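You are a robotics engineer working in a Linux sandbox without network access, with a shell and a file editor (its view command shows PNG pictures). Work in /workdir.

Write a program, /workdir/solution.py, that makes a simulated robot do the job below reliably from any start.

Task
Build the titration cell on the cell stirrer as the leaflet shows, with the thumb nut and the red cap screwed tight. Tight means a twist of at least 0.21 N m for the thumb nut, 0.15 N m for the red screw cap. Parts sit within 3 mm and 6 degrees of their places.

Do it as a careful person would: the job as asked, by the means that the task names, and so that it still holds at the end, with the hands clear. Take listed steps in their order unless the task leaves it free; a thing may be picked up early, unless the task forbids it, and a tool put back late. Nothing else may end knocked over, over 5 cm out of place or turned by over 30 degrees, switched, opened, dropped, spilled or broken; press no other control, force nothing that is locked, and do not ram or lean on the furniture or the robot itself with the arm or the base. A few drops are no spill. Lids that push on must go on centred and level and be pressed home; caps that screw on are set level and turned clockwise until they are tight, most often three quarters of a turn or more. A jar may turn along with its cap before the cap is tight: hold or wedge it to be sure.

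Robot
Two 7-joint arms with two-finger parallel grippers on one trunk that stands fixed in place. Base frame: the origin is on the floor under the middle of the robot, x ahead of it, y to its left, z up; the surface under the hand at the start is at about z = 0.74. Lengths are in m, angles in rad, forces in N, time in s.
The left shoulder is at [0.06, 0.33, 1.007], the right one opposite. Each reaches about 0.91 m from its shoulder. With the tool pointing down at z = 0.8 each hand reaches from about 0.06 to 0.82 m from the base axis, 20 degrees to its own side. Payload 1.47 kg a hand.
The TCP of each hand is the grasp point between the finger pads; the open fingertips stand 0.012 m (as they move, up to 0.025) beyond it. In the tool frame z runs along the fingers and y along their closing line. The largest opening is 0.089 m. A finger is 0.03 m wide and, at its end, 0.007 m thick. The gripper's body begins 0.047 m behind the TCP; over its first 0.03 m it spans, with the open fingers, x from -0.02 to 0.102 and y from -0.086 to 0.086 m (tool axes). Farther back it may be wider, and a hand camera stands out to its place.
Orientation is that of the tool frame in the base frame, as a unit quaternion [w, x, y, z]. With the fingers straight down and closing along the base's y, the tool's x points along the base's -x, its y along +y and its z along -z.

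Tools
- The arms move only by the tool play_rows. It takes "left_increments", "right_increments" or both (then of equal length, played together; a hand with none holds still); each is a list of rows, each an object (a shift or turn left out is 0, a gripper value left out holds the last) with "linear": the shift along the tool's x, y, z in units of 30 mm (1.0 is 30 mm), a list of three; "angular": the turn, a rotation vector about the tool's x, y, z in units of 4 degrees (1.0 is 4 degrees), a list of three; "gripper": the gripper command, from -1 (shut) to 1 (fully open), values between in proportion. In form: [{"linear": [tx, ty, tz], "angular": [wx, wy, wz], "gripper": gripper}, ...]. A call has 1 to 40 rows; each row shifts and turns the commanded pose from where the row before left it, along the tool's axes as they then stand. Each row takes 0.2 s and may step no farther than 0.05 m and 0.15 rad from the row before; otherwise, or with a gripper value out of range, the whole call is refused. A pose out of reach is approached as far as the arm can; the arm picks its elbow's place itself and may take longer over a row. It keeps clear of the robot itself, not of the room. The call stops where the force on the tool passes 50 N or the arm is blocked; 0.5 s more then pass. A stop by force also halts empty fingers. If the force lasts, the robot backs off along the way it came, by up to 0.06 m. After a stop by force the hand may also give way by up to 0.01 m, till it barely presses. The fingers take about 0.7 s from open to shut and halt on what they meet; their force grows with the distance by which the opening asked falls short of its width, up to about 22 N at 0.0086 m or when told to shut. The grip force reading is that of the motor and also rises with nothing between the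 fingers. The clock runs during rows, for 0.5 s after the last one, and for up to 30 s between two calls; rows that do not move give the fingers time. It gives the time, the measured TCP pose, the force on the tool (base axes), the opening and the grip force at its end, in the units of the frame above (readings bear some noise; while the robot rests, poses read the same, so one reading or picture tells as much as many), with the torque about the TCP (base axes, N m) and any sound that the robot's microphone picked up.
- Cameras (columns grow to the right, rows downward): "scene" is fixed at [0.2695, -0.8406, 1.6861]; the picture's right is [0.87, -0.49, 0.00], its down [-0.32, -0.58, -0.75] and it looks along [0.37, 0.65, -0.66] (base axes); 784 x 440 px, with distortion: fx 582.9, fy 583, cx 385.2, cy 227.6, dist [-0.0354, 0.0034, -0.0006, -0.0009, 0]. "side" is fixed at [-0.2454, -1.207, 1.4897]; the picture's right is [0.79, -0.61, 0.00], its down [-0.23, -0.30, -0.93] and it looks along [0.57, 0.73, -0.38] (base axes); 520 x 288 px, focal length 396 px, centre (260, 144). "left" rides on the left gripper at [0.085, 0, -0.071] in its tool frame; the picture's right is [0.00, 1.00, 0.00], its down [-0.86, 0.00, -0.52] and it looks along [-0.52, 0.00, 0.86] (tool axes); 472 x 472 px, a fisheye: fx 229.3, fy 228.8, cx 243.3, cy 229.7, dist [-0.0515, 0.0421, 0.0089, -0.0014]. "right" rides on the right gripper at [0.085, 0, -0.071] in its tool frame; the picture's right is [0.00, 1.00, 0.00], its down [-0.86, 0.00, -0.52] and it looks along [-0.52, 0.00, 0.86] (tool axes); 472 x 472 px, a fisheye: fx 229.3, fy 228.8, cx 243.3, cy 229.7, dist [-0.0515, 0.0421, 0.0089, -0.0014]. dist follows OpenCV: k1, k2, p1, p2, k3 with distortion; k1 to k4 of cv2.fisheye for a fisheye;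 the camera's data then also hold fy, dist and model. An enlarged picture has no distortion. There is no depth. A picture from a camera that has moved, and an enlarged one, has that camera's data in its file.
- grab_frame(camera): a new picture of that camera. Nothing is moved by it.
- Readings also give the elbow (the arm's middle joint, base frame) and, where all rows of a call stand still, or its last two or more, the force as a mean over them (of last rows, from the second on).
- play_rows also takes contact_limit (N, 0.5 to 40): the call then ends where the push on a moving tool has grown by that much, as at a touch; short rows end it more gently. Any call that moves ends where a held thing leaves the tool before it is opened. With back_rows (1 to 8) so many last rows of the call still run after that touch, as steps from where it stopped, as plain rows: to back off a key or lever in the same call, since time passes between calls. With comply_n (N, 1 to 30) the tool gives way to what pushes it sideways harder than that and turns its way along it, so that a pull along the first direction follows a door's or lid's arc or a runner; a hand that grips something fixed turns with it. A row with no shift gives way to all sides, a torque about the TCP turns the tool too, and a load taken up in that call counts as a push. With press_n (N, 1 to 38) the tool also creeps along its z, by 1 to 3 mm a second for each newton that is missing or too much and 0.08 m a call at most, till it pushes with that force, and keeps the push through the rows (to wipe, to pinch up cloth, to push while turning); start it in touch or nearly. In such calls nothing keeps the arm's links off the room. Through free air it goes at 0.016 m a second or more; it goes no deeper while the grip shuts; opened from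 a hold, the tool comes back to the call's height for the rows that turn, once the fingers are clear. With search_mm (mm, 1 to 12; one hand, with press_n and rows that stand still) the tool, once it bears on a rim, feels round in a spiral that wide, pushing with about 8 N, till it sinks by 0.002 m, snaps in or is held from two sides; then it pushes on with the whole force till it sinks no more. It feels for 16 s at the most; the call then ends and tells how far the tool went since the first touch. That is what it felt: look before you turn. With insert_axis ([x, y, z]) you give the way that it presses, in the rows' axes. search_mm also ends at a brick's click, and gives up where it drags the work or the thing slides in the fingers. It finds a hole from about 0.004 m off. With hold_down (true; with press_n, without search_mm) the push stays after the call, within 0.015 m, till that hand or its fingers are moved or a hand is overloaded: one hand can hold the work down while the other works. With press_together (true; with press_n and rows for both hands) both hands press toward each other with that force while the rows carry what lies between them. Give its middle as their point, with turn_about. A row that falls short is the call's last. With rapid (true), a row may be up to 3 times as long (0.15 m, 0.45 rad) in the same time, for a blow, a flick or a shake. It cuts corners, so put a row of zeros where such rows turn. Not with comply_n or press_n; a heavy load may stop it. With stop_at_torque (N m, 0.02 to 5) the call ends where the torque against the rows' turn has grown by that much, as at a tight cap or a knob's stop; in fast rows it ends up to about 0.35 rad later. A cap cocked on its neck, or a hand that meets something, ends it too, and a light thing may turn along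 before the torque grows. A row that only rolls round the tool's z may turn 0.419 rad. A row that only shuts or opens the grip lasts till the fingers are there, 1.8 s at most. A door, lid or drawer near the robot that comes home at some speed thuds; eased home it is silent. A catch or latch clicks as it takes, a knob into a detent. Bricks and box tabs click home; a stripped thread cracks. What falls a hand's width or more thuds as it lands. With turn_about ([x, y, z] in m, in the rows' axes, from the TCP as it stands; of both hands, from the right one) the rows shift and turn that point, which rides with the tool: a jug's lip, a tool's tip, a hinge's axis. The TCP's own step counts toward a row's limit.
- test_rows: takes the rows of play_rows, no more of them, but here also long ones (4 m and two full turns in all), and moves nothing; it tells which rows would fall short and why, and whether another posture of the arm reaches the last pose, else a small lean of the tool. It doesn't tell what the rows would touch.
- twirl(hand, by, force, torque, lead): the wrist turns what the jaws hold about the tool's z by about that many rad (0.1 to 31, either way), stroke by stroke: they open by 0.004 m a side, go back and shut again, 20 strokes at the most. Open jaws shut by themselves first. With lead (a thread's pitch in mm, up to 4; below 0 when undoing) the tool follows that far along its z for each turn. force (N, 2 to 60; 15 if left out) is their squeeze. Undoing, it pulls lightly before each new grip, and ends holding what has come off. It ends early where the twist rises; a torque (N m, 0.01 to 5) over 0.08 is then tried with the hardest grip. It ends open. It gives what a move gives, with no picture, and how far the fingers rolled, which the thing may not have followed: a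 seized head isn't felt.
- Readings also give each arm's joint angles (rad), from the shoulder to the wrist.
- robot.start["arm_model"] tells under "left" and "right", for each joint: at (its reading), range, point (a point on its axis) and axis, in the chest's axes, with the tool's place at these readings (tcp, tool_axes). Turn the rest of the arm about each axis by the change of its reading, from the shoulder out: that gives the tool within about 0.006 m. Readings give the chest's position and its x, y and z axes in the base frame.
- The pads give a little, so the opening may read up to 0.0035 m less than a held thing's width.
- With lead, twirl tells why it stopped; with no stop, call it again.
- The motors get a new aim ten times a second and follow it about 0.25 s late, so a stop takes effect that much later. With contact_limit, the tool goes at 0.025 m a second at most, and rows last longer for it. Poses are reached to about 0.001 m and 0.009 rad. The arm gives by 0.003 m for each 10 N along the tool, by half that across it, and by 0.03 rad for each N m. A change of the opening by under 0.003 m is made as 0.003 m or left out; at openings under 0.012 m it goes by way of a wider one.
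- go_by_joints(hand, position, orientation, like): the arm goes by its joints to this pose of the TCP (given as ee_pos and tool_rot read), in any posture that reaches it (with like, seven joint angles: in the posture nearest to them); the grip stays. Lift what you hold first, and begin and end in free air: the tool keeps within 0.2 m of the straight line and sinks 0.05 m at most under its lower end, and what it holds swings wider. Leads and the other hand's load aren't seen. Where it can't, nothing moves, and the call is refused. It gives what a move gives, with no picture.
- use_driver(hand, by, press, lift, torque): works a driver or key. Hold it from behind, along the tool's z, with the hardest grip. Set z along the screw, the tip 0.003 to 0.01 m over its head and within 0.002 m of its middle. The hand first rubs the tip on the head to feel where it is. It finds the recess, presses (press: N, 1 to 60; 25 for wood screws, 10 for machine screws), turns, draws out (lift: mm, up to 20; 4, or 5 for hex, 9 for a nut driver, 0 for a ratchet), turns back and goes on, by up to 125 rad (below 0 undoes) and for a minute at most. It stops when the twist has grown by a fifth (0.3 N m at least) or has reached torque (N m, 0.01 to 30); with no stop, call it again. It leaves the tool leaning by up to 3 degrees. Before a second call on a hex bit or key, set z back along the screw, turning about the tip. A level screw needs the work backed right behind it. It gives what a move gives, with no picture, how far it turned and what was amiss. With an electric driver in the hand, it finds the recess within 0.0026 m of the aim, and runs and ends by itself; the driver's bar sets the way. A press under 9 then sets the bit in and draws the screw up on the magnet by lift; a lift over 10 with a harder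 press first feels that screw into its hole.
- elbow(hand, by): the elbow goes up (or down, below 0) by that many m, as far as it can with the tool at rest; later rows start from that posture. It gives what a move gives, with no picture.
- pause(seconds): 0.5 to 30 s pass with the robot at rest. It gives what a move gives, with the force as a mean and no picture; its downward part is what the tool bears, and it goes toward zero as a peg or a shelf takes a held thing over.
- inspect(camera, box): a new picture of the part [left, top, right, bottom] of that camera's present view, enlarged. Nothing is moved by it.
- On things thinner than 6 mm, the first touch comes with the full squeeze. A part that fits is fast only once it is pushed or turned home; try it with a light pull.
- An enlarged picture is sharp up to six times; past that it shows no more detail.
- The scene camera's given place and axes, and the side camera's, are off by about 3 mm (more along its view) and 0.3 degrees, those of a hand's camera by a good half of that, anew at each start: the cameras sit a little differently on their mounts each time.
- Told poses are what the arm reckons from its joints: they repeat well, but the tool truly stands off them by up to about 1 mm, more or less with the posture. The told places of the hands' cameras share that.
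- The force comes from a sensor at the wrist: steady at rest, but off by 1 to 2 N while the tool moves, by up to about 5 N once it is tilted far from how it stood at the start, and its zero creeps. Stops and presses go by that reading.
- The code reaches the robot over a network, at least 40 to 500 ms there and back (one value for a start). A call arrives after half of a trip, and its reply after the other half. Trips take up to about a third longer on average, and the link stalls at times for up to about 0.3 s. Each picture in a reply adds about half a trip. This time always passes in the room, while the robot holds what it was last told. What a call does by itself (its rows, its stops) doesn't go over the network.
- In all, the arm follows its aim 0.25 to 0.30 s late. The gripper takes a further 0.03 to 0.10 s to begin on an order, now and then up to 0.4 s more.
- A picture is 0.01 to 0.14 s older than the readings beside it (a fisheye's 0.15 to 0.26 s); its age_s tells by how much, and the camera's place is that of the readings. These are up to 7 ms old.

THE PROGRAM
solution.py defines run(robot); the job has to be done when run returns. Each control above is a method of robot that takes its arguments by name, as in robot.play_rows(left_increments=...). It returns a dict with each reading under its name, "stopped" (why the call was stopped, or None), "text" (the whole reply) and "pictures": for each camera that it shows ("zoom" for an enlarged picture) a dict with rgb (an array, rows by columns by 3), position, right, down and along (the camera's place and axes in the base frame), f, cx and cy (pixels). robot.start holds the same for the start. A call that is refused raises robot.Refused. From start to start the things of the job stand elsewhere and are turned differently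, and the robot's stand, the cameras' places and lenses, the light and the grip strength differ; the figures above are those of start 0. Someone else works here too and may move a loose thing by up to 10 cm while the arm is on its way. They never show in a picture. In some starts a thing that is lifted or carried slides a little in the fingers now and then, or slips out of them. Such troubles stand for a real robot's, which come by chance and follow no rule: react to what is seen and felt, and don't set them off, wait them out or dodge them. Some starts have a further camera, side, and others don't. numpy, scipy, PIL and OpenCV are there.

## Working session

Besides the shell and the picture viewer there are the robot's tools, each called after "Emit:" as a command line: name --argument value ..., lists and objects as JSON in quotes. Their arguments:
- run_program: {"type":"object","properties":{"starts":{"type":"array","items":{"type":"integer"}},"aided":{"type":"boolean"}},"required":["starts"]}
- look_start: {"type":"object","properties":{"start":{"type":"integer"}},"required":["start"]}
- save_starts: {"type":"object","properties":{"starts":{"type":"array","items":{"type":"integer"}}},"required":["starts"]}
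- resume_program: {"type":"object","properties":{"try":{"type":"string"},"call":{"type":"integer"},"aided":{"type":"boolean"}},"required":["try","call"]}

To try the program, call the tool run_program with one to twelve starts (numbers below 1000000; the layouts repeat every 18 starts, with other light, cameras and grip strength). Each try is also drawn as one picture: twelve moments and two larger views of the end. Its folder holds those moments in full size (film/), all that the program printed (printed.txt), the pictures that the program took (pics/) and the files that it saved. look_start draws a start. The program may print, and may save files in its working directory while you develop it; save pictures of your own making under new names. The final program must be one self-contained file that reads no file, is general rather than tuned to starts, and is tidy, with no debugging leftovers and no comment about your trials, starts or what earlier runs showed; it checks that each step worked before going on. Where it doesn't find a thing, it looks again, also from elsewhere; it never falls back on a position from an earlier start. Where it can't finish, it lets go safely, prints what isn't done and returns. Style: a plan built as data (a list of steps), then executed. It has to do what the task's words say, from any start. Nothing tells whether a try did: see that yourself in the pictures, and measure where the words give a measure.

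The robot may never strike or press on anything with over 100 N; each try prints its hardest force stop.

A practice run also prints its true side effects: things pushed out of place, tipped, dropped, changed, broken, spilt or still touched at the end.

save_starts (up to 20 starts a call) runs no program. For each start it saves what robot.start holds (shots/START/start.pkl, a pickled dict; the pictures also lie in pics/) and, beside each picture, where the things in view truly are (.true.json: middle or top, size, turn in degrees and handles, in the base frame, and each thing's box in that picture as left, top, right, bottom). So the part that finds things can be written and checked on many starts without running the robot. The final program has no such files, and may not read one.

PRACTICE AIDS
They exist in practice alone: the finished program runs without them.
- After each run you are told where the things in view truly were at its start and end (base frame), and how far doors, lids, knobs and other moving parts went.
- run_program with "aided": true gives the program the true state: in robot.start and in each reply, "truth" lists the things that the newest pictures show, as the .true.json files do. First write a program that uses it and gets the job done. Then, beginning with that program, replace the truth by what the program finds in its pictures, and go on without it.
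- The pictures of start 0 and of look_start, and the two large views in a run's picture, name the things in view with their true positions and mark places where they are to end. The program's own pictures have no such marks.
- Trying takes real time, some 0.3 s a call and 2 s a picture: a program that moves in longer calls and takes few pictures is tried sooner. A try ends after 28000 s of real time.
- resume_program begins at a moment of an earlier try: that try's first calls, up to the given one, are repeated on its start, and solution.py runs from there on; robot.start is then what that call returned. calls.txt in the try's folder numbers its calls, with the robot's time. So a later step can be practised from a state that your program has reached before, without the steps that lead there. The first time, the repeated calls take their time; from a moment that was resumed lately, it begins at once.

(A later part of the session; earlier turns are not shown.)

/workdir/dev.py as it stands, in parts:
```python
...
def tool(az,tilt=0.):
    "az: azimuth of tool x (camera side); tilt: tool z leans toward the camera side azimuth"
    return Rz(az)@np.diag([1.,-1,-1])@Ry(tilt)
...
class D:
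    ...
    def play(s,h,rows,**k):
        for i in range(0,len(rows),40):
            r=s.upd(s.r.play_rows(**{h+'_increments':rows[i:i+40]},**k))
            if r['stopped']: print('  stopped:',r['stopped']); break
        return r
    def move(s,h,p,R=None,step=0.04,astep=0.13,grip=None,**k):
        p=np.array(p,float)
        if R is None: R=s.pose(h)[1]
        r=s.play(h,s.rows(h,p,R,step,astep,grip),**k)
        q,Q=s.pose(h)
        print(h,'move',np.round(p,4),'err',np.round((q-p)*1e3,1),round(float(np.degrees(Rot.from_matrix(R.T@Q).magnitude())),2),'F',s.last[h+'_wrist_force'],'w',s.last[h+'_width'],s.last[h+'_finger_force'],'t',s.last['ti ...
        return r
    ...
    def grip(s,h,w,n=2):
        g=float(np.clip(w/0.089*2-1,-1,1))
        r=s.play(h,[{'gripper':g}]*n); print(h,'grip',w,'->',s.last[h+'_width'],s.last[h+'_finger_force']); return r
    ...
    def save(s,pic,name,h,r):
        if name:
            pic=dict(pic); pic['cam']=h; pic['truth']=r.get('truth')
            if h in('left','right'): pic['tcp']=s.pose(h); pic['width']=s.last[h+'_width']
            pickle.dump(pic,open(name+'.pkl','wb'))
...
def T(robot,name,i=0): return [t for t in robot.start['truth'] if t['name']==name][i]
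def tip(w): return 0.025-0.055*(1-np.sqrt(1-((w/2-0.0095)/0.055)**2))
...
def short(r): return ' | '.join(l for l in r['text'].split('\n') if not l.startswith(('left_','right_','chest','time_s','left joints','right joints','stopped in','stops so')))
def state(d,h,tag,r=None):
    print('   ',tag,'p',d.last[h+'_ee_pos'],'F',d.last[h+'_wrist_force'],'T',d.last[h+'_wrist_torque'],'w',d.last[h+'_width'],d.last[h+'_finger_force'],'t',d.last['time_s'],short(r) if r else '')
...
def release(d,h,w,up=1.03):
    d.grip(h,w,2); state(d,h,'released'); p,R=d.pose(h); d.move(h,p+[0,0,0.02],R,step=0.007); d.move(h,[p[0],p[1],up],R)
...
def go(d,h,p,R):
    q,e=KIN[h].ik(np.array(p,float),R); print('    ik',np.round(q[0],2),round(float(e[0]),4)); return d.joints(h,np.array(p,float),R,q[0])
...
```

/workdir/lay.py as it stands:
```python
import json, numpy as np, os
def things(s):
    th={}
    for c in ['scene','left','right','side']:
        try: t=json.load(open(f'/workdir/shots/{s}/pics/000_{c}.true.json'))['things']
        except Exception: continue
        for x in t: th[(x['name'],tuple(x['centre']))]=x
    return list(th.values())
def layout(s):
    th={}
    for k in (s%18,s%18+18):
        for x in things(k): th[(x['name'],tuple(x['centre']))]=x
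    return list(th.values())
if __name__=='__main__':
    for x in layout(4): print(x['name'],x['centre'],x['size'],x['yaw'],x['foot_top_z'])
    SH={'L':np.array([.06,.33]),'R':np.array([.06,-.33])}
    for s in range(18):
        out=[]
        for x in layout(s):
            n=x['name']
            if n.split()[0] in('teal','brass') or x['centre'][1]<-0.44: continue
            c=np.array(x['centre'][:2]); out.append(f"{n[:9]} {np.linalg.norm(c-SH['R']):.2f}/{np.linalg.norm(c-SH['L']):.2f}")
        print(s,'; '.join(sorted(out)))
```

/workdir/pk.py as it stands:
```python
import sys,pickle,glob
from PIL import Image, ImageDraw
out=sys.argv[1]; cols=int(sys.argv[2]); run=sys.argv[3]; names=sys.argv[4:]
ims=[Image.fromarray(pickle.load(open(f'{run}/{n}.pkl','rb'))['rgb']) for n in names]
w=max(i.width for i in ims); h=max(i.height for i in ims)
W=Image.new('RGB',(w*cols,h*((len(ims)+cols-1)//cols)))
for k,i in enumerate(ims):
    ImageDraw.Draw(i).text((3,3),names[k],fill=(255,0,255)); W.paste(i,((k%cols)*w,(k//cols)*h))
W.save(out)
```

Emit:
resume_program --try "010_start4" --call 72 --aided true

```text
start 4: the program ran to its end; ended at 529 s after 211 calls; force stops 0; side effects: none; picture: runs/011_start4/film.png
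truly, at the start (base frame, m): cell stirrer middle [0.386, -0.149, 0.831], turned 114.0 degrees; glass cell body middle [0.383, 0.099, 0.79], turned 38.0 degrees; stirring disc middle [0.608, 0.143, 0.745], turned 132.0 degrees; cell lid middle [0.469, 0.301, 0.76], turned -99.0 degrees; rubber septum middle [0.565, -0.304, 0.774], turned -99.0 degrees; wide joint sleeve middle [0.582, -0.185, 0.772], turned -99.0 degrees; narrow joint sleeve middle [0.576, -0.225, 0.772], turned -99.0 degrees; narrow joint sleeve middle [0.571, -0.265, 0.772], turned -99.0 degrees; generator electrode middle [0.678, -0.075, 0.785], turned 149.0 degrees; orange drying tube middle [0.628, -0.233, 0.793], turned -99.0 degrees; black indicator electrode middle [0.622, -0.272, 0.796], turned -99.0 degrees; gas inlet tube middle [0.616, -0.312, 0.794], turned -99.0 degrees; thumb nut middle [0.407, -0.036, 0.748], turned 164.0 degrees; red screw cap middle [0.605, 0.025, 0.751], turned -106.0 degrees; electrode holder middle [0.599, -0.249, 0.757], turned -99.0 degrees; turntable knob middle [0.5, -0.495, 0.748], turned 90.0 degrees
truly, at the end (base frame, m): cell stirrer middle [0.386, -0.149, 0.831], turned 115.0 degrees; glass cell body middle [0.402, -0.143, 0.832], turned 126.0 degrees; stirring disc middle [0.401, -0.141, 0.791], turned -131.0 degrees; cell lid middle [0.386, -0.149, 0.896], turned 114.0 degrees; rubber septum middle [0.427, -0.131, 0.917], turned 52.0 degrees; wide joint sleeve middle [0.384, -0.15, 0.893], turned -63.0 degrees; narrow joint sleeve middle [0.414, -0.164, 0.893], turned -19.0 degrees; narrow joint sleeve middle [0.394, -0.117, 0.893], turned -109.0 degrees; generator electrode middle [0.384, -0.15, 0.884], turned -178.0 degrees; orange drying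 tube middle [0.384, -0.15, 0.948], turned -65.0 degrees; black indicator electrode middle [0.415, -0.164, 0.891], turned -65.0 degrees; gas inlet tube middle [0.395, -0.117, 0.889], turned -155.0 degrees; thumb nut middle [0.34, -0.17, 0.918], turned 91.0 degrees; red screw cap middle [0.605, 0.025, 0.751], turned -106.0 degrees; electrode holder middle [0.599, -0.249, 0.757], turned -99.0 degrees
1 0.1 t 494.8
right move [ 0.628 -0.233  0.822] err [0.3 0.2 0.5] 0.33 F [0.3, 0.2, 0.0] w 0.0301 0.0 t 496.5
right grip 0 -> 0.0221 27.9
right move [ 0.628 -0.233  0.852] err [-0.2 -0.3 -1.3] 0.39 F [0.2, 0.3, -0.6] w 0.0221 27.9 t 499.7
right move [ 0.628 -0.233  0.95 ] err [ 0.4 -0.2 -0.3] 0.33 F [0.7, 0.1, -0.5] w 0.0221 28.3 t 500.9
    q [0.175, 0.372, -0.007, 1.604, 0.002, 1.166, 0.33]
right move [ 0.628 -0.233  1.08 ] err [-0.8 -0.2 -0.5] 0.31 F [0.6, 0.0, -0.8] w 0.0221 27.6 t 502.2
    ik [ 0.51 -0.37  0.    2.08 -0.    1.43  0.08] 0.0
right joints [ 0.3837 -0.15    1.08  ] err [-0.1 -0.4 -0.1] [0.501, -0.367, 0.003, 2.082, 0.005, 1.426, 0.079] None t 504.1
right move [ 0.3837 -0.15    0.995 ] err [0.2 0.5 0.3] 0.48 F [0.5, -0.1, -0.1] w 0.0221 28.0 t 505.2
      fine [ 0.7 -0.5 -0.3]
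      fine [-0.8 -0.1 -0.3]
      fine [0.2 0.4 0.5]
    TRUTH orange drying tube [0.384, -0.15, 0.966] [0.935, 0.997] 0
    z at entry 0.991
    slow p [0.3836, -0.1496, 0.9918] F [0.5, 0.1, -0.2] T [-0.02, 0.06, 0.0] w 0.0221 27.7 t 509.9 
    slow p [0.3838, -0.1497, 0.9897] F [0.3, 0.0, -0.1] T [0.0, 0.04, 0.0] w 0.0221 27.5 t 511.4 
    slow p [0.3839, -0.1496, 0.9866] F [0.3, 0.0, 0.0] T [-0.02, 0.04, 0.0] w 0.0221 27.8 t 513.0 
    slow p [0.3841, -0.1496, 0.9831] F [0.5, -0.1, -0.1] T [0.01, 0.08, 0.0] w 0.0221 27.5 t 514.5 
    slow p [0.3843, -0.1495, 0.9805] F [0.5, -0.1, -0.2] T [0.0, 0.08, 0.0] w 0.0221 27.9 t 516.1 
    slow p [0.3844, -0.1495, 0.9774] F [0.4, 0.0, 0.6] T [0.02, 0.04, 0.0] w 0.0221 28.1 t 517.7 
    slow p [0.3843, -0.1495, 0.9774] F [0.2, -0.1, 5.2] T [-0.01, 0.1, 0.0] w 0.0221 27.3 t 519.2 
    TRUTH orange drying tube [0.384, -0.15, 0.948] [0.917, 0.979] 0
right grip 0.027999999999999997 -> 0.0275 0.0
    released p [0.3842, -0.1496, 0.9774] F [0.4, 0.0, -0.1] T [-0.01, 0.06, 0.0] w 0.0275 0.0 t 521.0 
right move [ 0.3842 -0.1496  0.9974] err [-0.4 -0.3 -2.9] 0.0 F [0.6, 0.0, -0.3] w 0.0275 0.1 t 522.1
right move [ 0.3842 -0.1496  1.06  ] err [ 0.   0.1 -0.3] 0.16 F [0.5, 0.0, -0.3] w 0.0275 0.1 t 523.1
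    TRUTH orange drying tube [0.384, -0.15, 0.948] [0.917, 0.979] 0
right joints [ 0.4488 -0.1416  1.0316] err [ 0.1 -0.4  0.3] [0.412, -0.037, 0.003, 1.873, 0.066, 1.454, 0.4] None t 524.3
right joints [ 0.4256 -0.1818  1.0316] err [ 0.3 -0.3 -0.2] [-0.298, -0.3, 0.52, 2.115, 0.305, 1.353, 1.169] None t 526.0
right joints [ 0.4256 -0.1014  1.0316] err [-0.1  0.1  0.2] [0.567, -0.044, 0.028, 1.881, -0.068, 1.447, -0.44] None t 528.8
```

```bash
cd /workdir; grep -E "=====|TRUTH|slow|down|stopped|entry|released" runs/011_start4/printed.txt | sed -e 's/ T \[[^]]*\]//' -e 's/the force on the tool changed.*/CONTACT/' | cut -c1-120; grep -E "move" runs/011_start4/printed.txt | awk -F'F \\[' '{split($2,a,"]"); split(a[1],b,","); if (b[1]^2+b[2]^2+b[3]^2>4) print}' | cut -c1-150; python3 pk.py v/a.png 3 runs/011_start4 end0 end60 end-60 wide0_pre narrow1_pre generator0_pre
```

```text
===== rubber septum
    TRUTH rubber septum [0.427, -0.131, 0.928] [0.921, 0.936] 1
    z at entry 0.95
    slow p [0.4274, -0.1303, 0.9512] F [0.2, -0.1, 0.1] w 0.0163 28.4 t 281.2 
    slow p [0.4277, -0.1303, 0.9479] F [0.2, -0.4, 0.1] w 0.0163 28.1 t 282.8 
    slow p [0.427, -0.1305, 0.9455] F [-2.3, -1.5, 2.0] w 0.0163 27.6 t 284.4 
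    slow p [0.4269, -0.1306, 0.9424] F [-2.2, -1.7, 1.9] w 0.0163 27.9 t 285.9 
    slow p [0.427, -0.1305, 0.9418] F [-4.2, -3.0, 6.6] w 0.0163 28.2 t 287.5 
    slow p [0.427, -0.1305, 0.9418] F [-6.9, -4.4, 12.3] w 0.0163 27.9 t 289.1 
    slow p [0.4269, -0.1305, 0.9417] F [-6.7, -4.2, 15.1] w 0.0163 28.0 t 290.6 
    TRUTH rubber septum [0.427, -0.131, 0.916] [0.909, 0.924] 0
    released p [0.4271, -0.1304, 0.9417] F [0.2, -0.3, 0.0] w 0.0227 0.1 t 292.4 
    TRUTH rubber septum [0.427, -0.131, 0.917] [0.909, 0.924] 0
===== narrow joint sleeve
    TRUTH narrow joint sleeve [0.395, -0.118, 0.911] [0.9, 0.922] 1
    z at entry 0.935
    slow p [0.3938, -0.118, 0.9356] F [0.3, -0.4, 0.1] w 0.0189 27.8 t 313.1 
    slow p [0.3934, -0.1182, 0.9332] F [0.2, -0.3, 0.0] w 0.0189 28.2 t 314.7 
    slow p [0.3938, -0.1177, 0.9297] F [0.1, 0.5, -0.1] w 0.0189 28.0 t 316.2 
    slow p [0.3934, -0.1178, 0.9271] F [0.3, 0.1, 0.0] w 0.0189 28.0 t 317.8 
    slow p [0.3936, -0.1179, 0.9234] F [0.3, 0.0, -0.1] w 0.0189 27.9 t 319.4 
    slow p [0.3935, -0.1177, 0.9205] F [0.1, -0.1, 0.0] w 0.0189 28.0 t 320.9 
    slow p [0.3936, -0.1176, 0.9203] F [-2.1, -1.6, 6.2] w 0.0189 27.8 t 322.5 
    TRUTH narrow joint sleeve [0.395, -0.118, 0.893] [0.882, 0.903] 1
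    released p [0.3936, -0.1177, 0.9203] F [0.2, -0.4, 0.0] w 0.0248 0.1 t 324.2 
    TRUTH narrow joint sleeve [0.394, -0.118, 0.893] [0.882, 0.903] 0
===== narrow joint sleeve
    TRUTH narrow joint sleeve [0.415, -0.164, 0.91] [0.9, 0.921] 0
    TRUTH narrow joint sleeve [0.394, -0.118, 0.893] [0.882, 0.903] 0
    z at entry 0.935
    slow p [0.415, -0.1635, 0.9363] F [0.3, -0.1, -0.2] w 0.0189 28.2 t 343.0 
    slow p [0.4151, -0.1638, 0.933] F [0.3, -0.1, -0.1] w 0.0189 28.0 t 344.5 
    slow p [0.4151, -0.1637, 0.9297] F [-0.8, -0.6, 0.2] w 0.0189 28.1 t 346.1 
    slow p [0.4151, -0.1639, 0.9277] F [-0.1, -0.1, -0.1] w 0.0189 28.2 t 347.7 
    slow p [0.4151, -0.1638, 0.9242] F [0.3, -0.1, 0.1] w 0.0189 27.4 t 349.2 
    slow p [0.4148, -0.1634, 0.9213] F [0.4, -0.3, -0.1] w 0.0189 27.7 t 350.8 
    slow p [0.415, -0.1634, 0.9208] F [-2.0, -1.5, 6.2] w 0.0189 28.5 t 352.3 
    TRUTH narrow joint sleeve [0.415, -0.163, 0.893] [0.882, 0.903] 0
    TRUTH narrow joint sleeve [0.394, -0.118, 0.893] [0.882, 0.903] 0
    released p [0.4149, -0.1634, 0.9208] F [0.4, -0.2, 0.0] w 0.0248 0.0 t 354.1 
    TRUTH narrow joint sleeve [0.415, -0.163, 0.893] [0.882, 0.903] 0
    TRUTH narrow joint sleeve [0.394, -0.118, 0.893] [0.882, 0.903] 0
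===== wide joint sleeve
    TRUTH wide joint sleeve [0.384, -0.15, 0.911] [0.9, 0.921] 0
    z at entry 0.9349
    slow p [0.3771, -0.153, 0.9357] F [0.3, -0.3, -0.3] w 0.0269 28.2 t 372.2 
    slow p [0.3771, -0.1531, 0.9333] F [0.1, 0.0, -0.2] w 0.0269 28.2 t 373.8 
    slow p [0.377, -0.1529, 0.9293] F [0.1, 0.1, 0.0] w 0.0269 28.2 t 375.4 
    slow p [0.3771, -0.1531, 0.9274] F [0.2, -0.1, -0.1] w 0.0269 27.5 t 376.9 
    slow p [0.3769, -0.1531, 0.9241] F [0.1, -0.1, 0.0] w 0.0269 28.2 t 378.5 
    slow p [0.3769, -0.1531, 0.9211] F [0.2, -0.2, 0.3] w 0.0269 27.5 t 380.0 
    slow p [0.3769, -0.1531, 0.921] F [-2.5, -1.8, 6.2] w 0.0269 28.1 t 381.6 
    TRUTH wide joint sleeve [0.384, -0.15, 0.893] [0.882, 0.903] 0
    released p [0.3768, -0.1531, 0.921] F [0.3, -0.1, 0.0] w 0.0328 0.0 t 383.4 
    TRUTH wide joint sleeve [0.384, -0.15, 0.893] [0.882, 0.903] 0
===== black indicator electrode
    TRUTH black indicator electrode [0.414, -0.164, 0.96] [0.908, 1.012] 1
    z at entry 1.008
    down p [0.4147, -0.1641, 0.9588] F [0.4, -0.1, 0.0] w 0.0147 28.0 t 405.4 
    slow p [0.4147, -0.1643, 0.9567] F [0.5, -0.1, -0.1] w 0.0147 27.9 t 407.0 
    slow p [0.4148, -0.1641, 0.9538] F [0.4, 0.0, -0.1] w 0.0147 27.5 t 408.6 
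    slow p [0.4149, -0.1643, 0.9501] F [0.3, -0.2, -0.2] w 0.0147 27.7 t 410.1 
    slow p [0.4149, -0.1644, 0.9468] F [0.4, -0.2, -0.1] w 0.0147 27.4 t 411.7 
    slow p [0.4148, -0.1643, 0.9449] F [0.5, 0.0, 0.0] w 0.0147 27.9 t 413.2 
    slow p [0.4146, -0.1646, 0.9424] F [0.8, 0.4, 2.2] w 0.0147 28.6 t 414.8 
    slow p [0.4149, -0.1644, 0.9423] F [-1.6, -0.8, 8.3] w 0.0147 28.0 t 416.4 
    TRUTH black indicator electrode [0.415, -0.164, 0.891] [0.839, 0.943] 1
    released p [0.4147, -0.1646, 0.9423] F [0.3, 0.1, 0.0] w 0.0208 0.0 t 418.1 
    TRUTH black indicator electrode [0.415, -0.164, 0.891] [0.839, 0.943] 0
===== gas inlet tube
    TRUTH gas inlet tube [0.394, -0.117, 0.959] [0.909, 1.009] 1
    z at entry 1.004
    down p [0.3943, -0.1182, 0.956] F [0.4, 0.0, -0.1] w 0.0147 27.9 t 441.9 
    slow p [0.3941, -0.1183, 0.9525] F [0.5, 0.0, 0.1] w 0.0147 27.8 t 443.4 
    slow p [0.3943, -0.118, 0.95] F [0.5, 0.0, 0.0] w 0.0147 28.2 t 445.0 
    slow p [0.3944, -0.1182, 0.946] F [0.3, -0.1, 0.0] w 0.0147 28.0 t 446.6 
    slow p [0.3944, -0.1181, 0.9437] F [0.4, -0.2, 0.0] w 0.0147 27.4 t 448.1 
    slow p [0.3948, -0.118, 0.9408] F [0.4, -0.1, 0.0] w 0.0147 27.7 t 449.7 
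    slow p [0.3945, -0.1178, 0.9382] F [0.6, -0.1, 0.8] w 0.0147 28.1 t 451.2 
    slow p [0.3946, -0.1177, 0.9381] F [-1.4, -1.2, 6.0] w 0.0147 27.7 t 452.8 
    TRUTH gas inlet tube [0.395, -0.117, 0.889] [0.839, 0.939] 1
    released p [0.3945, -0.1178, 0.9381] F [0.4, -0.1, 0.1] w 0.0208 0.0 t 454.5 
    TRUTH gas inlet tube [0.395, -0.117, 0.889] [0.839, 0.939] 0
===== generator electrode
    TRUTH generator electrode [0.384, -0.15, 0.954] [0.909, 1.0] 1
    z at entry 1.0049
    down p [0.3766, -0.1535, 0.957] F [0.6, 0.0, -0.3] w 0.024 28.3 t 475.6 
    slow p [0.3767, -0.1535, 0.9533] F [0.6, -0.1, -0.3] w 0.024 27.6 t 477.1 
    slow p [0.3766, -0.154, 0.9507] F [0.5, -0.1, -0.3] w 0.024 27.5 t 478.7 
    slow p [0.3766, -0.1535, 0.9478] F [0.4, -0.1, -0.3] w 0.024 28.1 t 480.3 
    slow p [0.376, -0.154, 0.9444] F [0.5, -0.1, -0.3] w 0.024 28.1 t 481.8 
    slow p [0.3766, -0.1539, 0.9417] F [0.5, -0.1, -0.2] w 0.024 27.9 t 483.4 
    slow p [0.3767, -0.1539, 0.9392] F [0.5, -0.1, 2.5] w 0.024 28.3 t 484.9 
    slow p [0.3768, -0.1534, 0.9391] F [-1.1, -0.7, 6.4] w 0.024 27.7 t 486.5 
    TRUTH generator electrode [0.384, -0.15, 0.884] [0.839, 0.929] 1
    released p [0.3766, -0.1535, 0.9391] F [0.5, -0.2, 0.1] w 0.0301 0.1 t 488.7 
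    TRUTH generator electrode [0.384, -0.15, 0.884] [0.839, 0.929] 0
===== orange drying tube
    TRUTH orange drying tube [0.384, -0.15, 0.966] [0.935, 0.997] 0
    z at entry 0.991
    slow p [0.3836, -0.1496, 0.9918] F [0.5, 0.1, -0.2] w 0.0221 27.7 t 509.9 
    slow p [0.3838, -0.1497, 0.9897] F [0.3, 0.0, -0.1] w 0.0221 27.5 t 511.4 
    slow p [0.3839, -0.1496, 0.9866] F [0.3, 0.0, 0.0] w 0.0221 27.8 t 513.0 
    slow p [0.3841, -0.1496, 0.9831] F [0.5, -0.1, -0.1] w 0.0221 27.5 t 514.5 
    slow p [0.3843, -0.1495, 0.9805] F [0.5, -0.1, -0.2] w 0.0221 27.9 t 516.1 
    slow p [0.3844, -0.1495, 0.9774] F [0.4, 0.0, 0.6] w 0.0221 28.1 t 517.7 
    slow p [0.3843, -0.1495, 0.9774] F [0.2, -0.1, 5.2] w 0.0221 27.3 t 519.2 
    TRUTH orange drying tube [0.384, -0.15, 0.948] [0.917, 0.979] 0
    released p [0.3842, -0.1496, 0.9774] F [0.4, 0.0, -0.1] w 0.0275 0.0 t 521.0 
    TRUTH orange drying tube [0.384, -0.15, 0.948] [0.917, 0.979] 0
```

```bash
cd /workdir; cat pk.py; ls -t v | head -3; ls v/v 2>/dev/null
```

```text
import sys,pickle,glob
from PIL import Image, ImageDraw
out=sys.argv[1]; cols=int(sys.argv[2]); run=sys.argv[3]; names=sys.argv[4:]
ims=[Image.fromarray(pickle.load(open(f'{run}/{n}.pkl','rb'))['rgb']) for n in names]
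w=max(i.width for i in ims); h=max(i.height for i in ims)
W=Image.new('RGB',(w*cols,h*((len(ims)+cols-1)//cols)))
for k,i in enumerate(ims):
    ImageDraw.Draw(i).text((3,3),names[k],fill=(255,0,255)); W.paste(i,((k%cols)*w,(k//cols)*h))
W.save(out)
a.png
c.png
b.png
```

View /workdir/v/a.png

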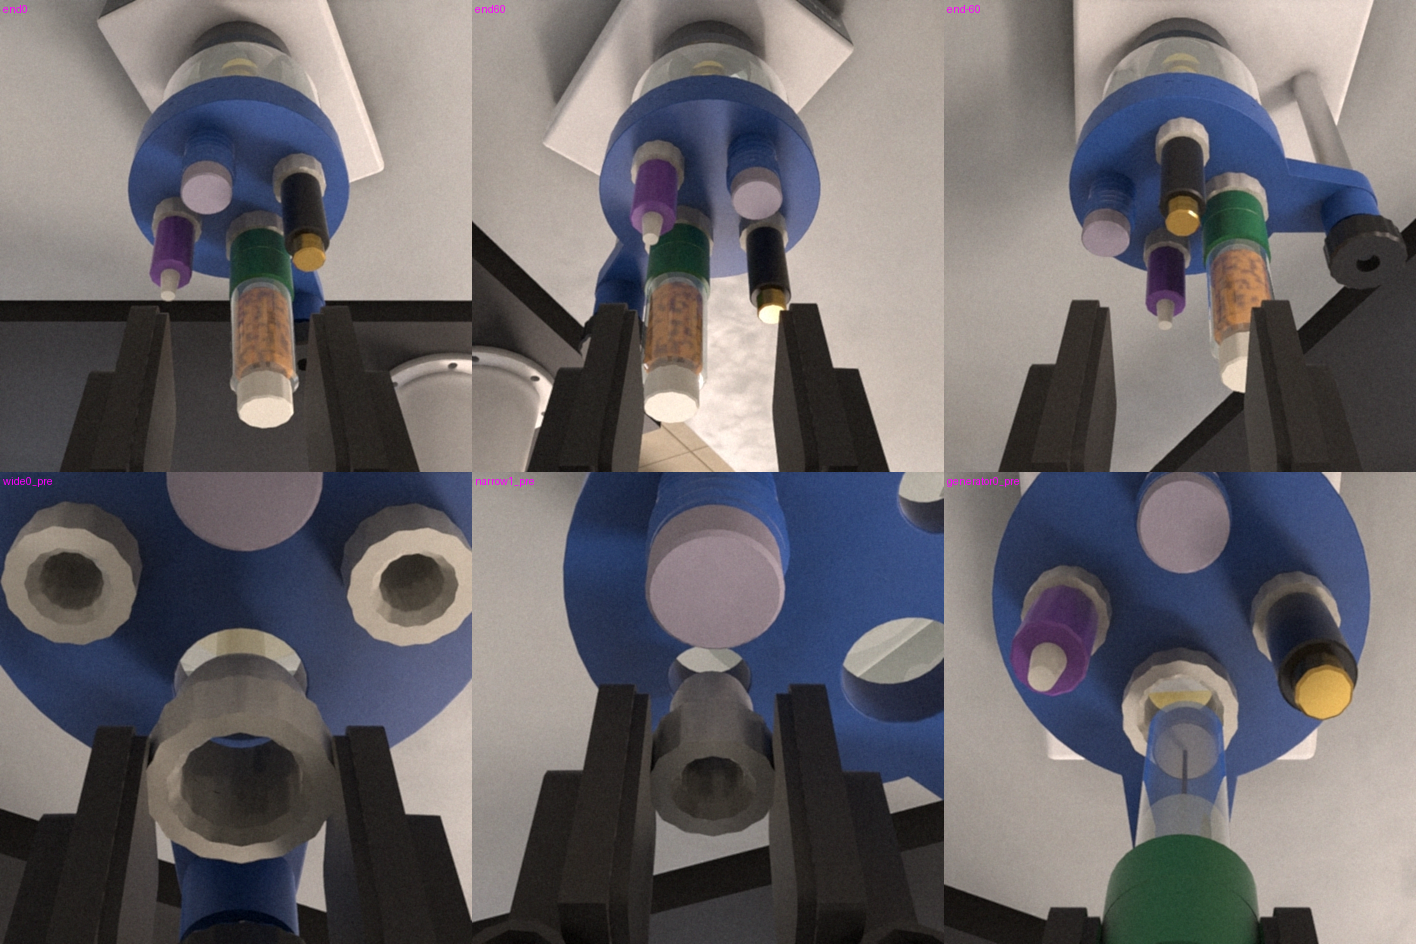

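```bash
cd /workdir
python3 - <<'E'
from PIL import Image
W=Image.new('RGB',(784*2,440*3))
for k,s in enumerate([3,7,10,15,23,32]):
    W.paste(Image.open(f'/workdir/shots/{s}/pics/000_scene.png').convert('RGB'),((k%2)*784,(k//2)*440))
W.save('/workdir/v/a.png')
E
```

```text
(no output)
```

View /workdir/v/a.png

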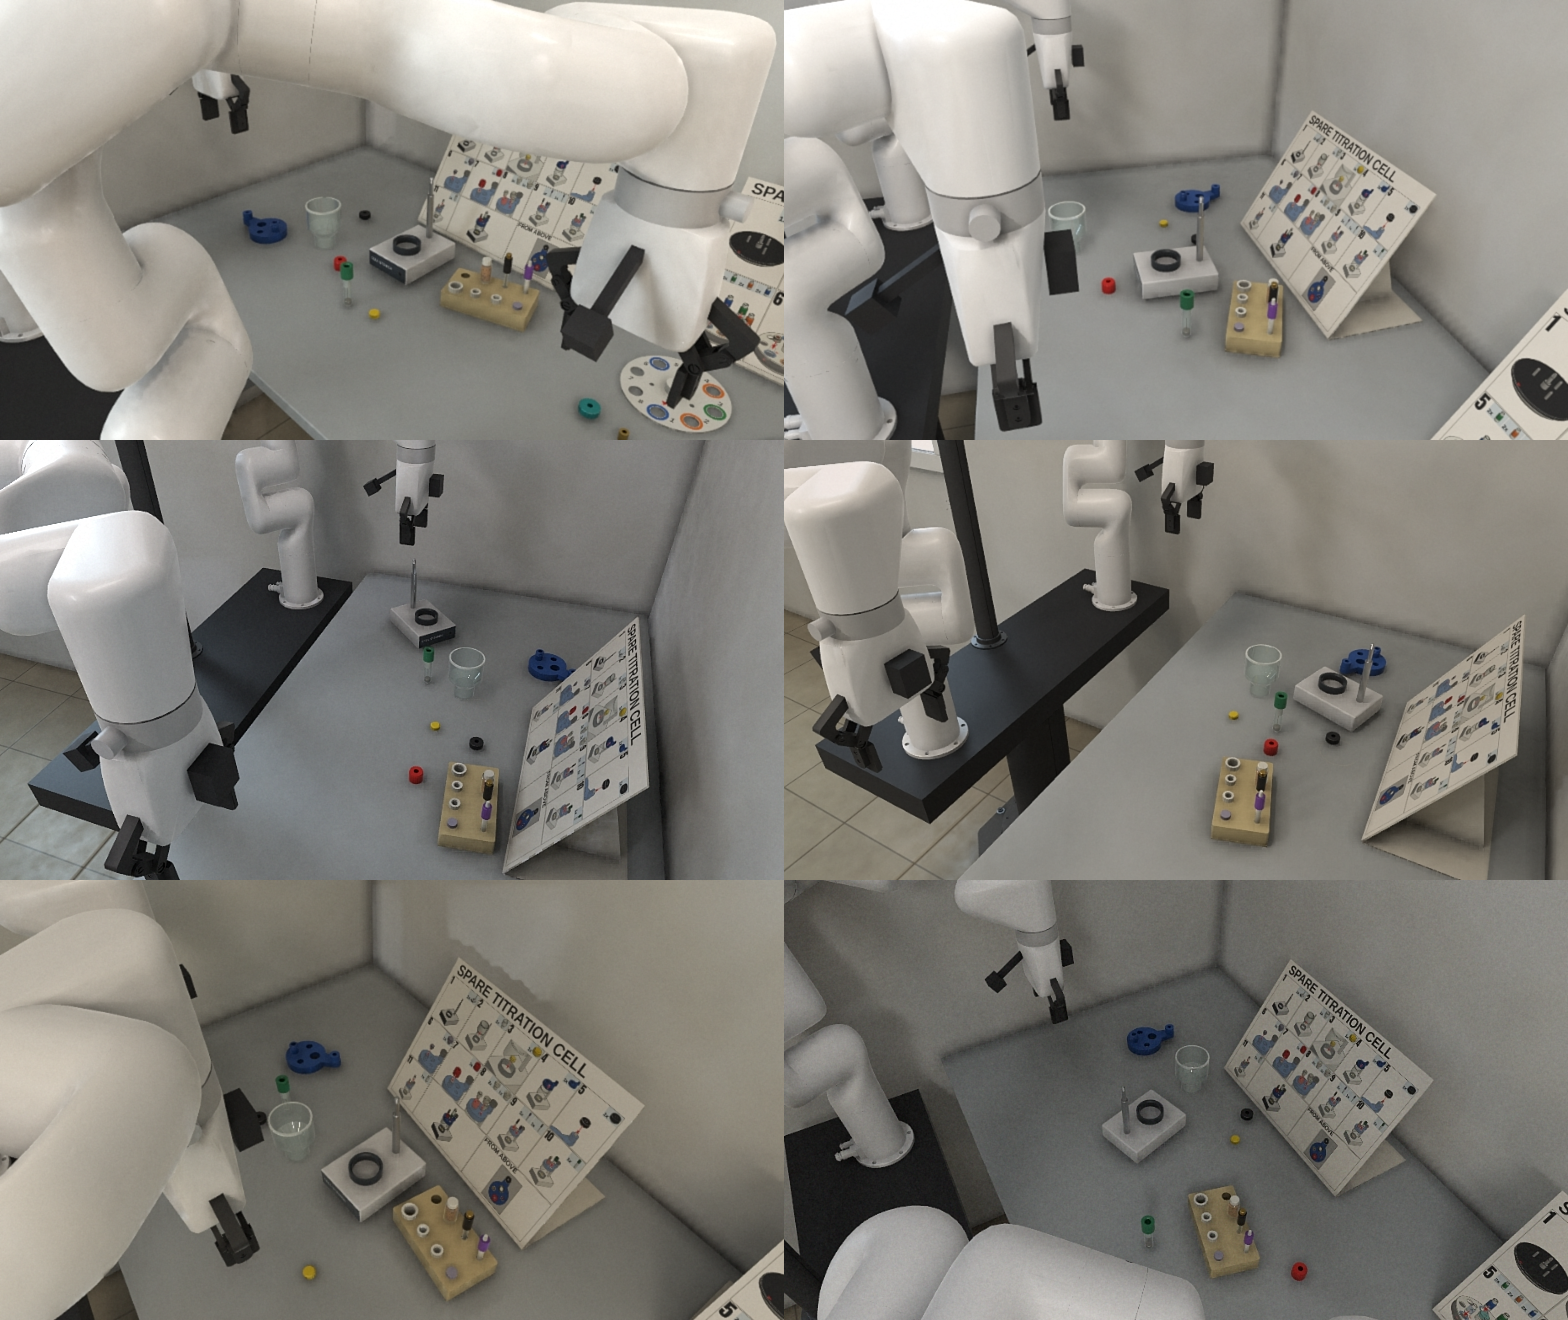

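```bash
cd /workdir; cat > e9.py <<'E'
def rows_of(poses):
    out=[]
    for (p0,R0),(p1,R1) in zip(poses,poses[1:]):
        out.append({'linear':list(map(float,R0.T@(p1-p0)/0.03)),'angular':list(map(float,Rot.from_matrix(R0.T@R1).as_rotvec()/np.radians(4)))})
    return out
def tr(d,name,h='right'):
    r=d.r.grab_frame(camera=h)
    for t in r['truth']:
        if t['name'] in name: print('    TRUTH',t['name'],t['centre'],t['foot_top_z'],t['yaw'],t['tilt'])
def run(robot):
    d=D(robot); rad=np.radians; h='right'
    p,R=d.pose(h); C=np.array([p[0],p[1],0.924]); print(p,d.last['right_joint angles'])
    G=lambda w:{'gripper':float(w/0.089*2-1)}
    def pose(az,tilt,turned):
        R=tool(az,tilt); return C-[0,0,turned*0.00125/2/np.pi]-R[:,2]*tip(0.028),R
    d.grip(h,0.038); d.move(h,p+[0,0,0.03]); a0=rad(35); turned=0
    t=rad(25); half=rad(45); P=pose(a0+half,t,0); go(d,h,P[0]+[0,0,0.03],P[1]); d.move(h,*P,step=0.008)
    for k in range(8):
        d.play(h,[G(0)]); state(d,h,'shut')
        r=d.play(h,rows_of([pose(a0+half-a,t,turned+a) for a in np.linspace(0,2*half,12)]),stop_at_torque=0.15); state(d,h,'turn'); turned+=2*half
        d.play(h,[G(0.038)]+rows_of([pose(a0-half+a,t,turned) for a in np.linspace(0,2*half,12)]))
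        if k%3==1: tr(d,('thumb nut','cell stirrer'))
    p,R=d.pose(h); d.move(h,p+[0,0,0.03]); half=1.9; t=0
    P=pose(a0+half,t,turned); go(d,h,P[0]+[0,0,0.03],P[1]); d.move(h,*P,step=0.008)
    for k in range(6):
        d.play(h,[G(0)]); state(d,h,'shut')
        r=d.play(h,rows_of([pose(a0+half-a,t,turned+a) for a in np.linspace(0,2*half,11)]),stop_at_torque=0.15); state(d,h,'turn'); turned+=2*half; print(d.last['right_joint angles'])
        if r['stopped']: break
        d.play(h,[G(0.038)]+rows_of([pose(a0-half+a,t,turned) for a in np.linspace(0,2*half,11)])); print(d.last['right_joint angles'])
        if k%3==2: tr(d,('thumb nut','cell stirrer'))
    d.play(h,[G(0)])
    for k in range(60):
        r=d.play(h,[{'angular':[0,0,1.0]},{},{}]); T=r['right_wrist_torque'][2]; print(k,r['right_joint angles'][6],r['right_wrist_torque'],r['right_wrist_force'],short(r))
        if abs(T)>0.25: break
    tr(d,('thumb nut','cell stirrer'))
    for k in range(16):
        r=d.play(h,[{'angular':[0,0,0.5]},{},{}]); T=r['right_wrist_torque'][2]; print(k,r['right_joint angles'][6],r['right_wrist_torque'],r['right_wrist_force'],short(r))
        if k%4==3: tr(d,('thumb nut','cell stirrer'))
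    release(d,h,0.04); tr(d,('thumb nut','cell stirrer'))
E
cat dev.py e9.py > solution.py; grep -n "move" runs/009_start4/printed.txt | cut -c1-140 | sed -n '22,36p'
```

```text
63:right move [ 0.407  -0.036   0.8058] err [ 1.4 -0.4  0.1] 0.21 F [-0.1, 0.2, 0.1] w 0.04 0.0 t 76.7
64:right move [ 0.407  -0.036   0.7688] err [-0.6 -0.2 -0.8] 0.34 F [-0.1, 0.1, 0.0] w 0.04 0.1 t 78.3
66:right move [ 0.407  -0.036   0.7988] err [0.1 0.  0.6] 0.34 F [0.0, 0.0, -0.1] w 0.028 27.5 t 80.8
67:right move [ 0.407 -0.036  1.   ] err [-0.3 -2.2 -1. ] 0.56 F [0.1, 0.1, -0.6] w 0.028 28.4 t 82.6
71:right move [ 0.3403 -0.1693  0.9538] err [0.5 0.6 0.2] 0.46 F [0.1, 0.1, 0.2] w 0.028 27.9 t 84.8
```

Emit:
resume_program --try "009_start4" --call 58 --aided true

```text
start 4: the program ran to its end; ended at 273 s after 121 calls; force stops 0; side effects: none; picture: runs/012_start4/film.png
truly, at the start (base frame, m): cell stirrer middle [0.386, -0.149, 0.831], turned 114.0 degrees; glass cell body middle [0.383, 0.099, 0.79], turned 38.0 degrees; stirring disc middle [0.608, 0.143, 0.745], turned 132.0 degrees; cell lid middle [0.469, 0.301, 0.76], turned -99.0 degrees; rubber septum middle [0.565, -0.304, 0.774], turned -99.0 degrees; wide joint sleeve middle [0.582, -0.185, 0.772], turned -99.0 degrees; narrow joint sleeve middle [0.576, -0.225, 0.772], turned -99.0 degrees; narrow joint sleeve middle [0.571, -0.265, 0.772], turned -99.0 degrees; generator electrode middle [0.678, -0.075, 0.785], turned 149.0 degrees; orange drying tube middle [0.628, -0.233, 0.793], turned -99.0 degrees; black indicator electrode middle [0.622, -0.272, 0.796], turned -99.0 degrees; gas inlet tube middle [0.616, -0.312, 0.794], turned -99.0 degrees; thumb nut middle [0.407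, -0.036, 0.748], turned 164.0 degrees; red screw cap middle [0.605, 0.025, 0.751], turned -106.0 degrees; electrode holder middle [0.599, -0.249, 0.757], turned -99.0 degrees; turntable knob middle [0.5, -0.495, 0.748], turned 90.0 degrees
truly, at the end (base frame, m): cell stirrer middle [0.385, -0.149, 0.831], turned 115.0 degrees; glass cell body middle [0.402, -0.142, 0.832], turned 126.0 degrees; stirring disc middle [0.401, -0.141, 0.791], turned -131.0 degrees; cell lid middle [0.385, -0.149, 0.896], turned 114.0 degrees; rubber septum middle [0.565, -0.304, 0.774], turned -99.0 degrees; wide joint sleeve middle [0.582, -0.185, 0.772], turned -99.0 degrees; narrow joint sleeve middle [0.576, -0.225, 0.772], turned -99.0 degrees; narrow joint sleeve middle [0.571, -0.265, 0.772], turned -99.0 degrees; generator electrode middle [0.678, -0.075, 0.785], turned 149.0 degrees; orange drying tube middle [0.628, -0.233, 0.793], turned -99.0 degrees; black indicator electrode middle [0.622, -0.272, 0.796], turned -99.0 degrees; gas inlet tube middle [0.616, -0.312, 0.794], turned -99.0 degrees; thumb nut middle [0.34, -0.17, 0.918], turned 121.0 degrees; red screw cap middle [0.605, 0.025, 0.751], turned -106.0 degrees; electrode holder middle [0.599, -0.249, 0.757], turned -99.0 degrees
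27 -0.18 [0.02, 0.02, -0.02] [0.2, 0.1, 0.0] 
28 -0.12 [-0.15, -0.04, 0.01] [0.2, 0.3, 0.1] 
29 -0.054 [0.14, -0.02, -0.03] [-0.3, -0.5, 0.0] 
30 0.005 [-0.03, 0.02, 0.01] [-0.5, -0.4, 0.3] 
31 0.07 [-0.01, 0.0, 0.0] [-0.1, -0.1, 0.1] 
32 0.131 [0.1, -0.05, -0.02] [-0.6, -0.5, 0.3] 
33 0.194 [0.01, 0.03, 0.04] [-0.4, 0.0, 0.1] 
34 0.26 [0.05, -0.02, 0.02] [-0.7, -1.1, 1.0] 
35 0.318 [-0.05, 0.05, 0.07] [0.3, -0.1, 0.0] 
36 0.384 [-0.03, 0.1, 0.14] [0.2, 0.5, 0.1] 
37 0.449 [0.0, 0.08, 0.14] [0.5, 0.0, 0.2] 
38 0.511 [-0.1, -0.01, 0.23] [-0.9, -0.7, 0.9] 
39 0.56 [-0.01, 0.07, 0.23] [-0.4, 0.1, 0.7] 
40 0.621 [-0.03, 0.0, 0.39] [-0.1, -0.6, 0.5] 
    TRUTH cell stirrer [0.385, -0.149, 0.831] [0.74, 0.921] 115.0 0
    TRUTH thumb nut [0.34, -0.17, 0.918] [0.91, 0.926] 126.0 0
0 0.654 [-0.19, 0.13, 0.37] [-0.1, -0.6, 0.9] 
1 0.684 [0.12, 0.04, 0.38] [0.2, -0.8, 0.0] 
2 0.71 [0.1, 0.0, 0.31] [-0.4, -1.1, 0.3] 
3 0.74 [-0.05, 0.08, 0.39] [1.0, 0.4, 0.1] 
    TRUTH cell stirrer [0.385, -0.149, 0.831] [0.74, 0.921] 115.0 0
    TRUTH thumb nut [0.34, -0.17, 0.918] [0.91, 0.926] 122.0 0
4 0.777 [-0.1, 0.09, 0.39] [0.2, 0.0, 0.0] 
5 0.808 [-0.09, 0.09, 0.34] [0.1, -0.5, 0.2] 
6 0.843 [-0.1, 0.11, 0.3] [-0.2, -0.6, 0.8] 
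7 0.873 [-0.1, 0.03, 0.25] [-0.3, -0.4, 0.6] 
    TRUTH cell stirrer [0.385, -0.149, 0.831] [0.74, 0.921] 115.0 0
    TRUTH thumb nut [0.34, -0.17, 0.918] [0.91, 0.926] 121.0 0
8 0.908 [0.11, 0.02, 0.21] [0.8, 0.7, 0.1] 
9 0.934 [0.14, 0.0, 0.16] [-0.1, 0.0, 0.0] 
10 0.972 [0.11, -0.03, 0.1] [-0.7, -0.5, 0.4] 
11 1.0 [0.07, 0.07, 0.13] [0.6, 0.0, -0.1] 
    TRUTH cell stirrer [0.385, -0.149, 0.831] [0.74, 0.921] 115.0 0
    TRUTH thumb nut [0.34, -0.17, 0.918] [0.91, 0.926] 121.0 0
12 1.033 [-0.05, 0.04, 0.16] [0.2, -0.5, 0.1] 
13 1.063 [0.11, 0.02, 0.09] [0.0, 0.1, 0.1] 
14 1.098 [0.12, -0.03, 0.1] [0.0, -0.2, 0.1] 
15 1.127 [0.14, 0.04, 0.02] [-0.5, 2.8, 0.1] 
    TRUTH cell stirrer [0.385, -0.149, 0.831] [0.74, 0.921] 115.0 0
    TRUTH thumb nut [0.34, -0.17, 0.918] [0.91, 0.926] 121.0 0
right grip 0.04 -> 0.0403 0.1
    released p [0.3397, -0.1702, 0.94] F [0.2, -0.2, 0.1] T [0.01, 0.03, 0.0] w 0.0403 0.1 t 270.7 
right move [ 0.3397 -0.1702  0.96  ] err [-0.6 -0.2  0.9] 0.19 F [0.3, -0.2, 0.0] w 0.0403 0.0 t 271.9
right move [ 0.3397 -0.1702  1.03  ] err [ 0.9  0.3 -0.7] 0.26 F [0.4, -0.2, -0.1] w 0.0403 0.0 t 273.1
    TRUTH cell stirrer [0.385, -0.149, 0.831] [0.74, 0.921] 115.0 0
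    TRUTH thumb nut [0.34, -0.17, 0.918] [0.91, 0.926] 121.0 0
```

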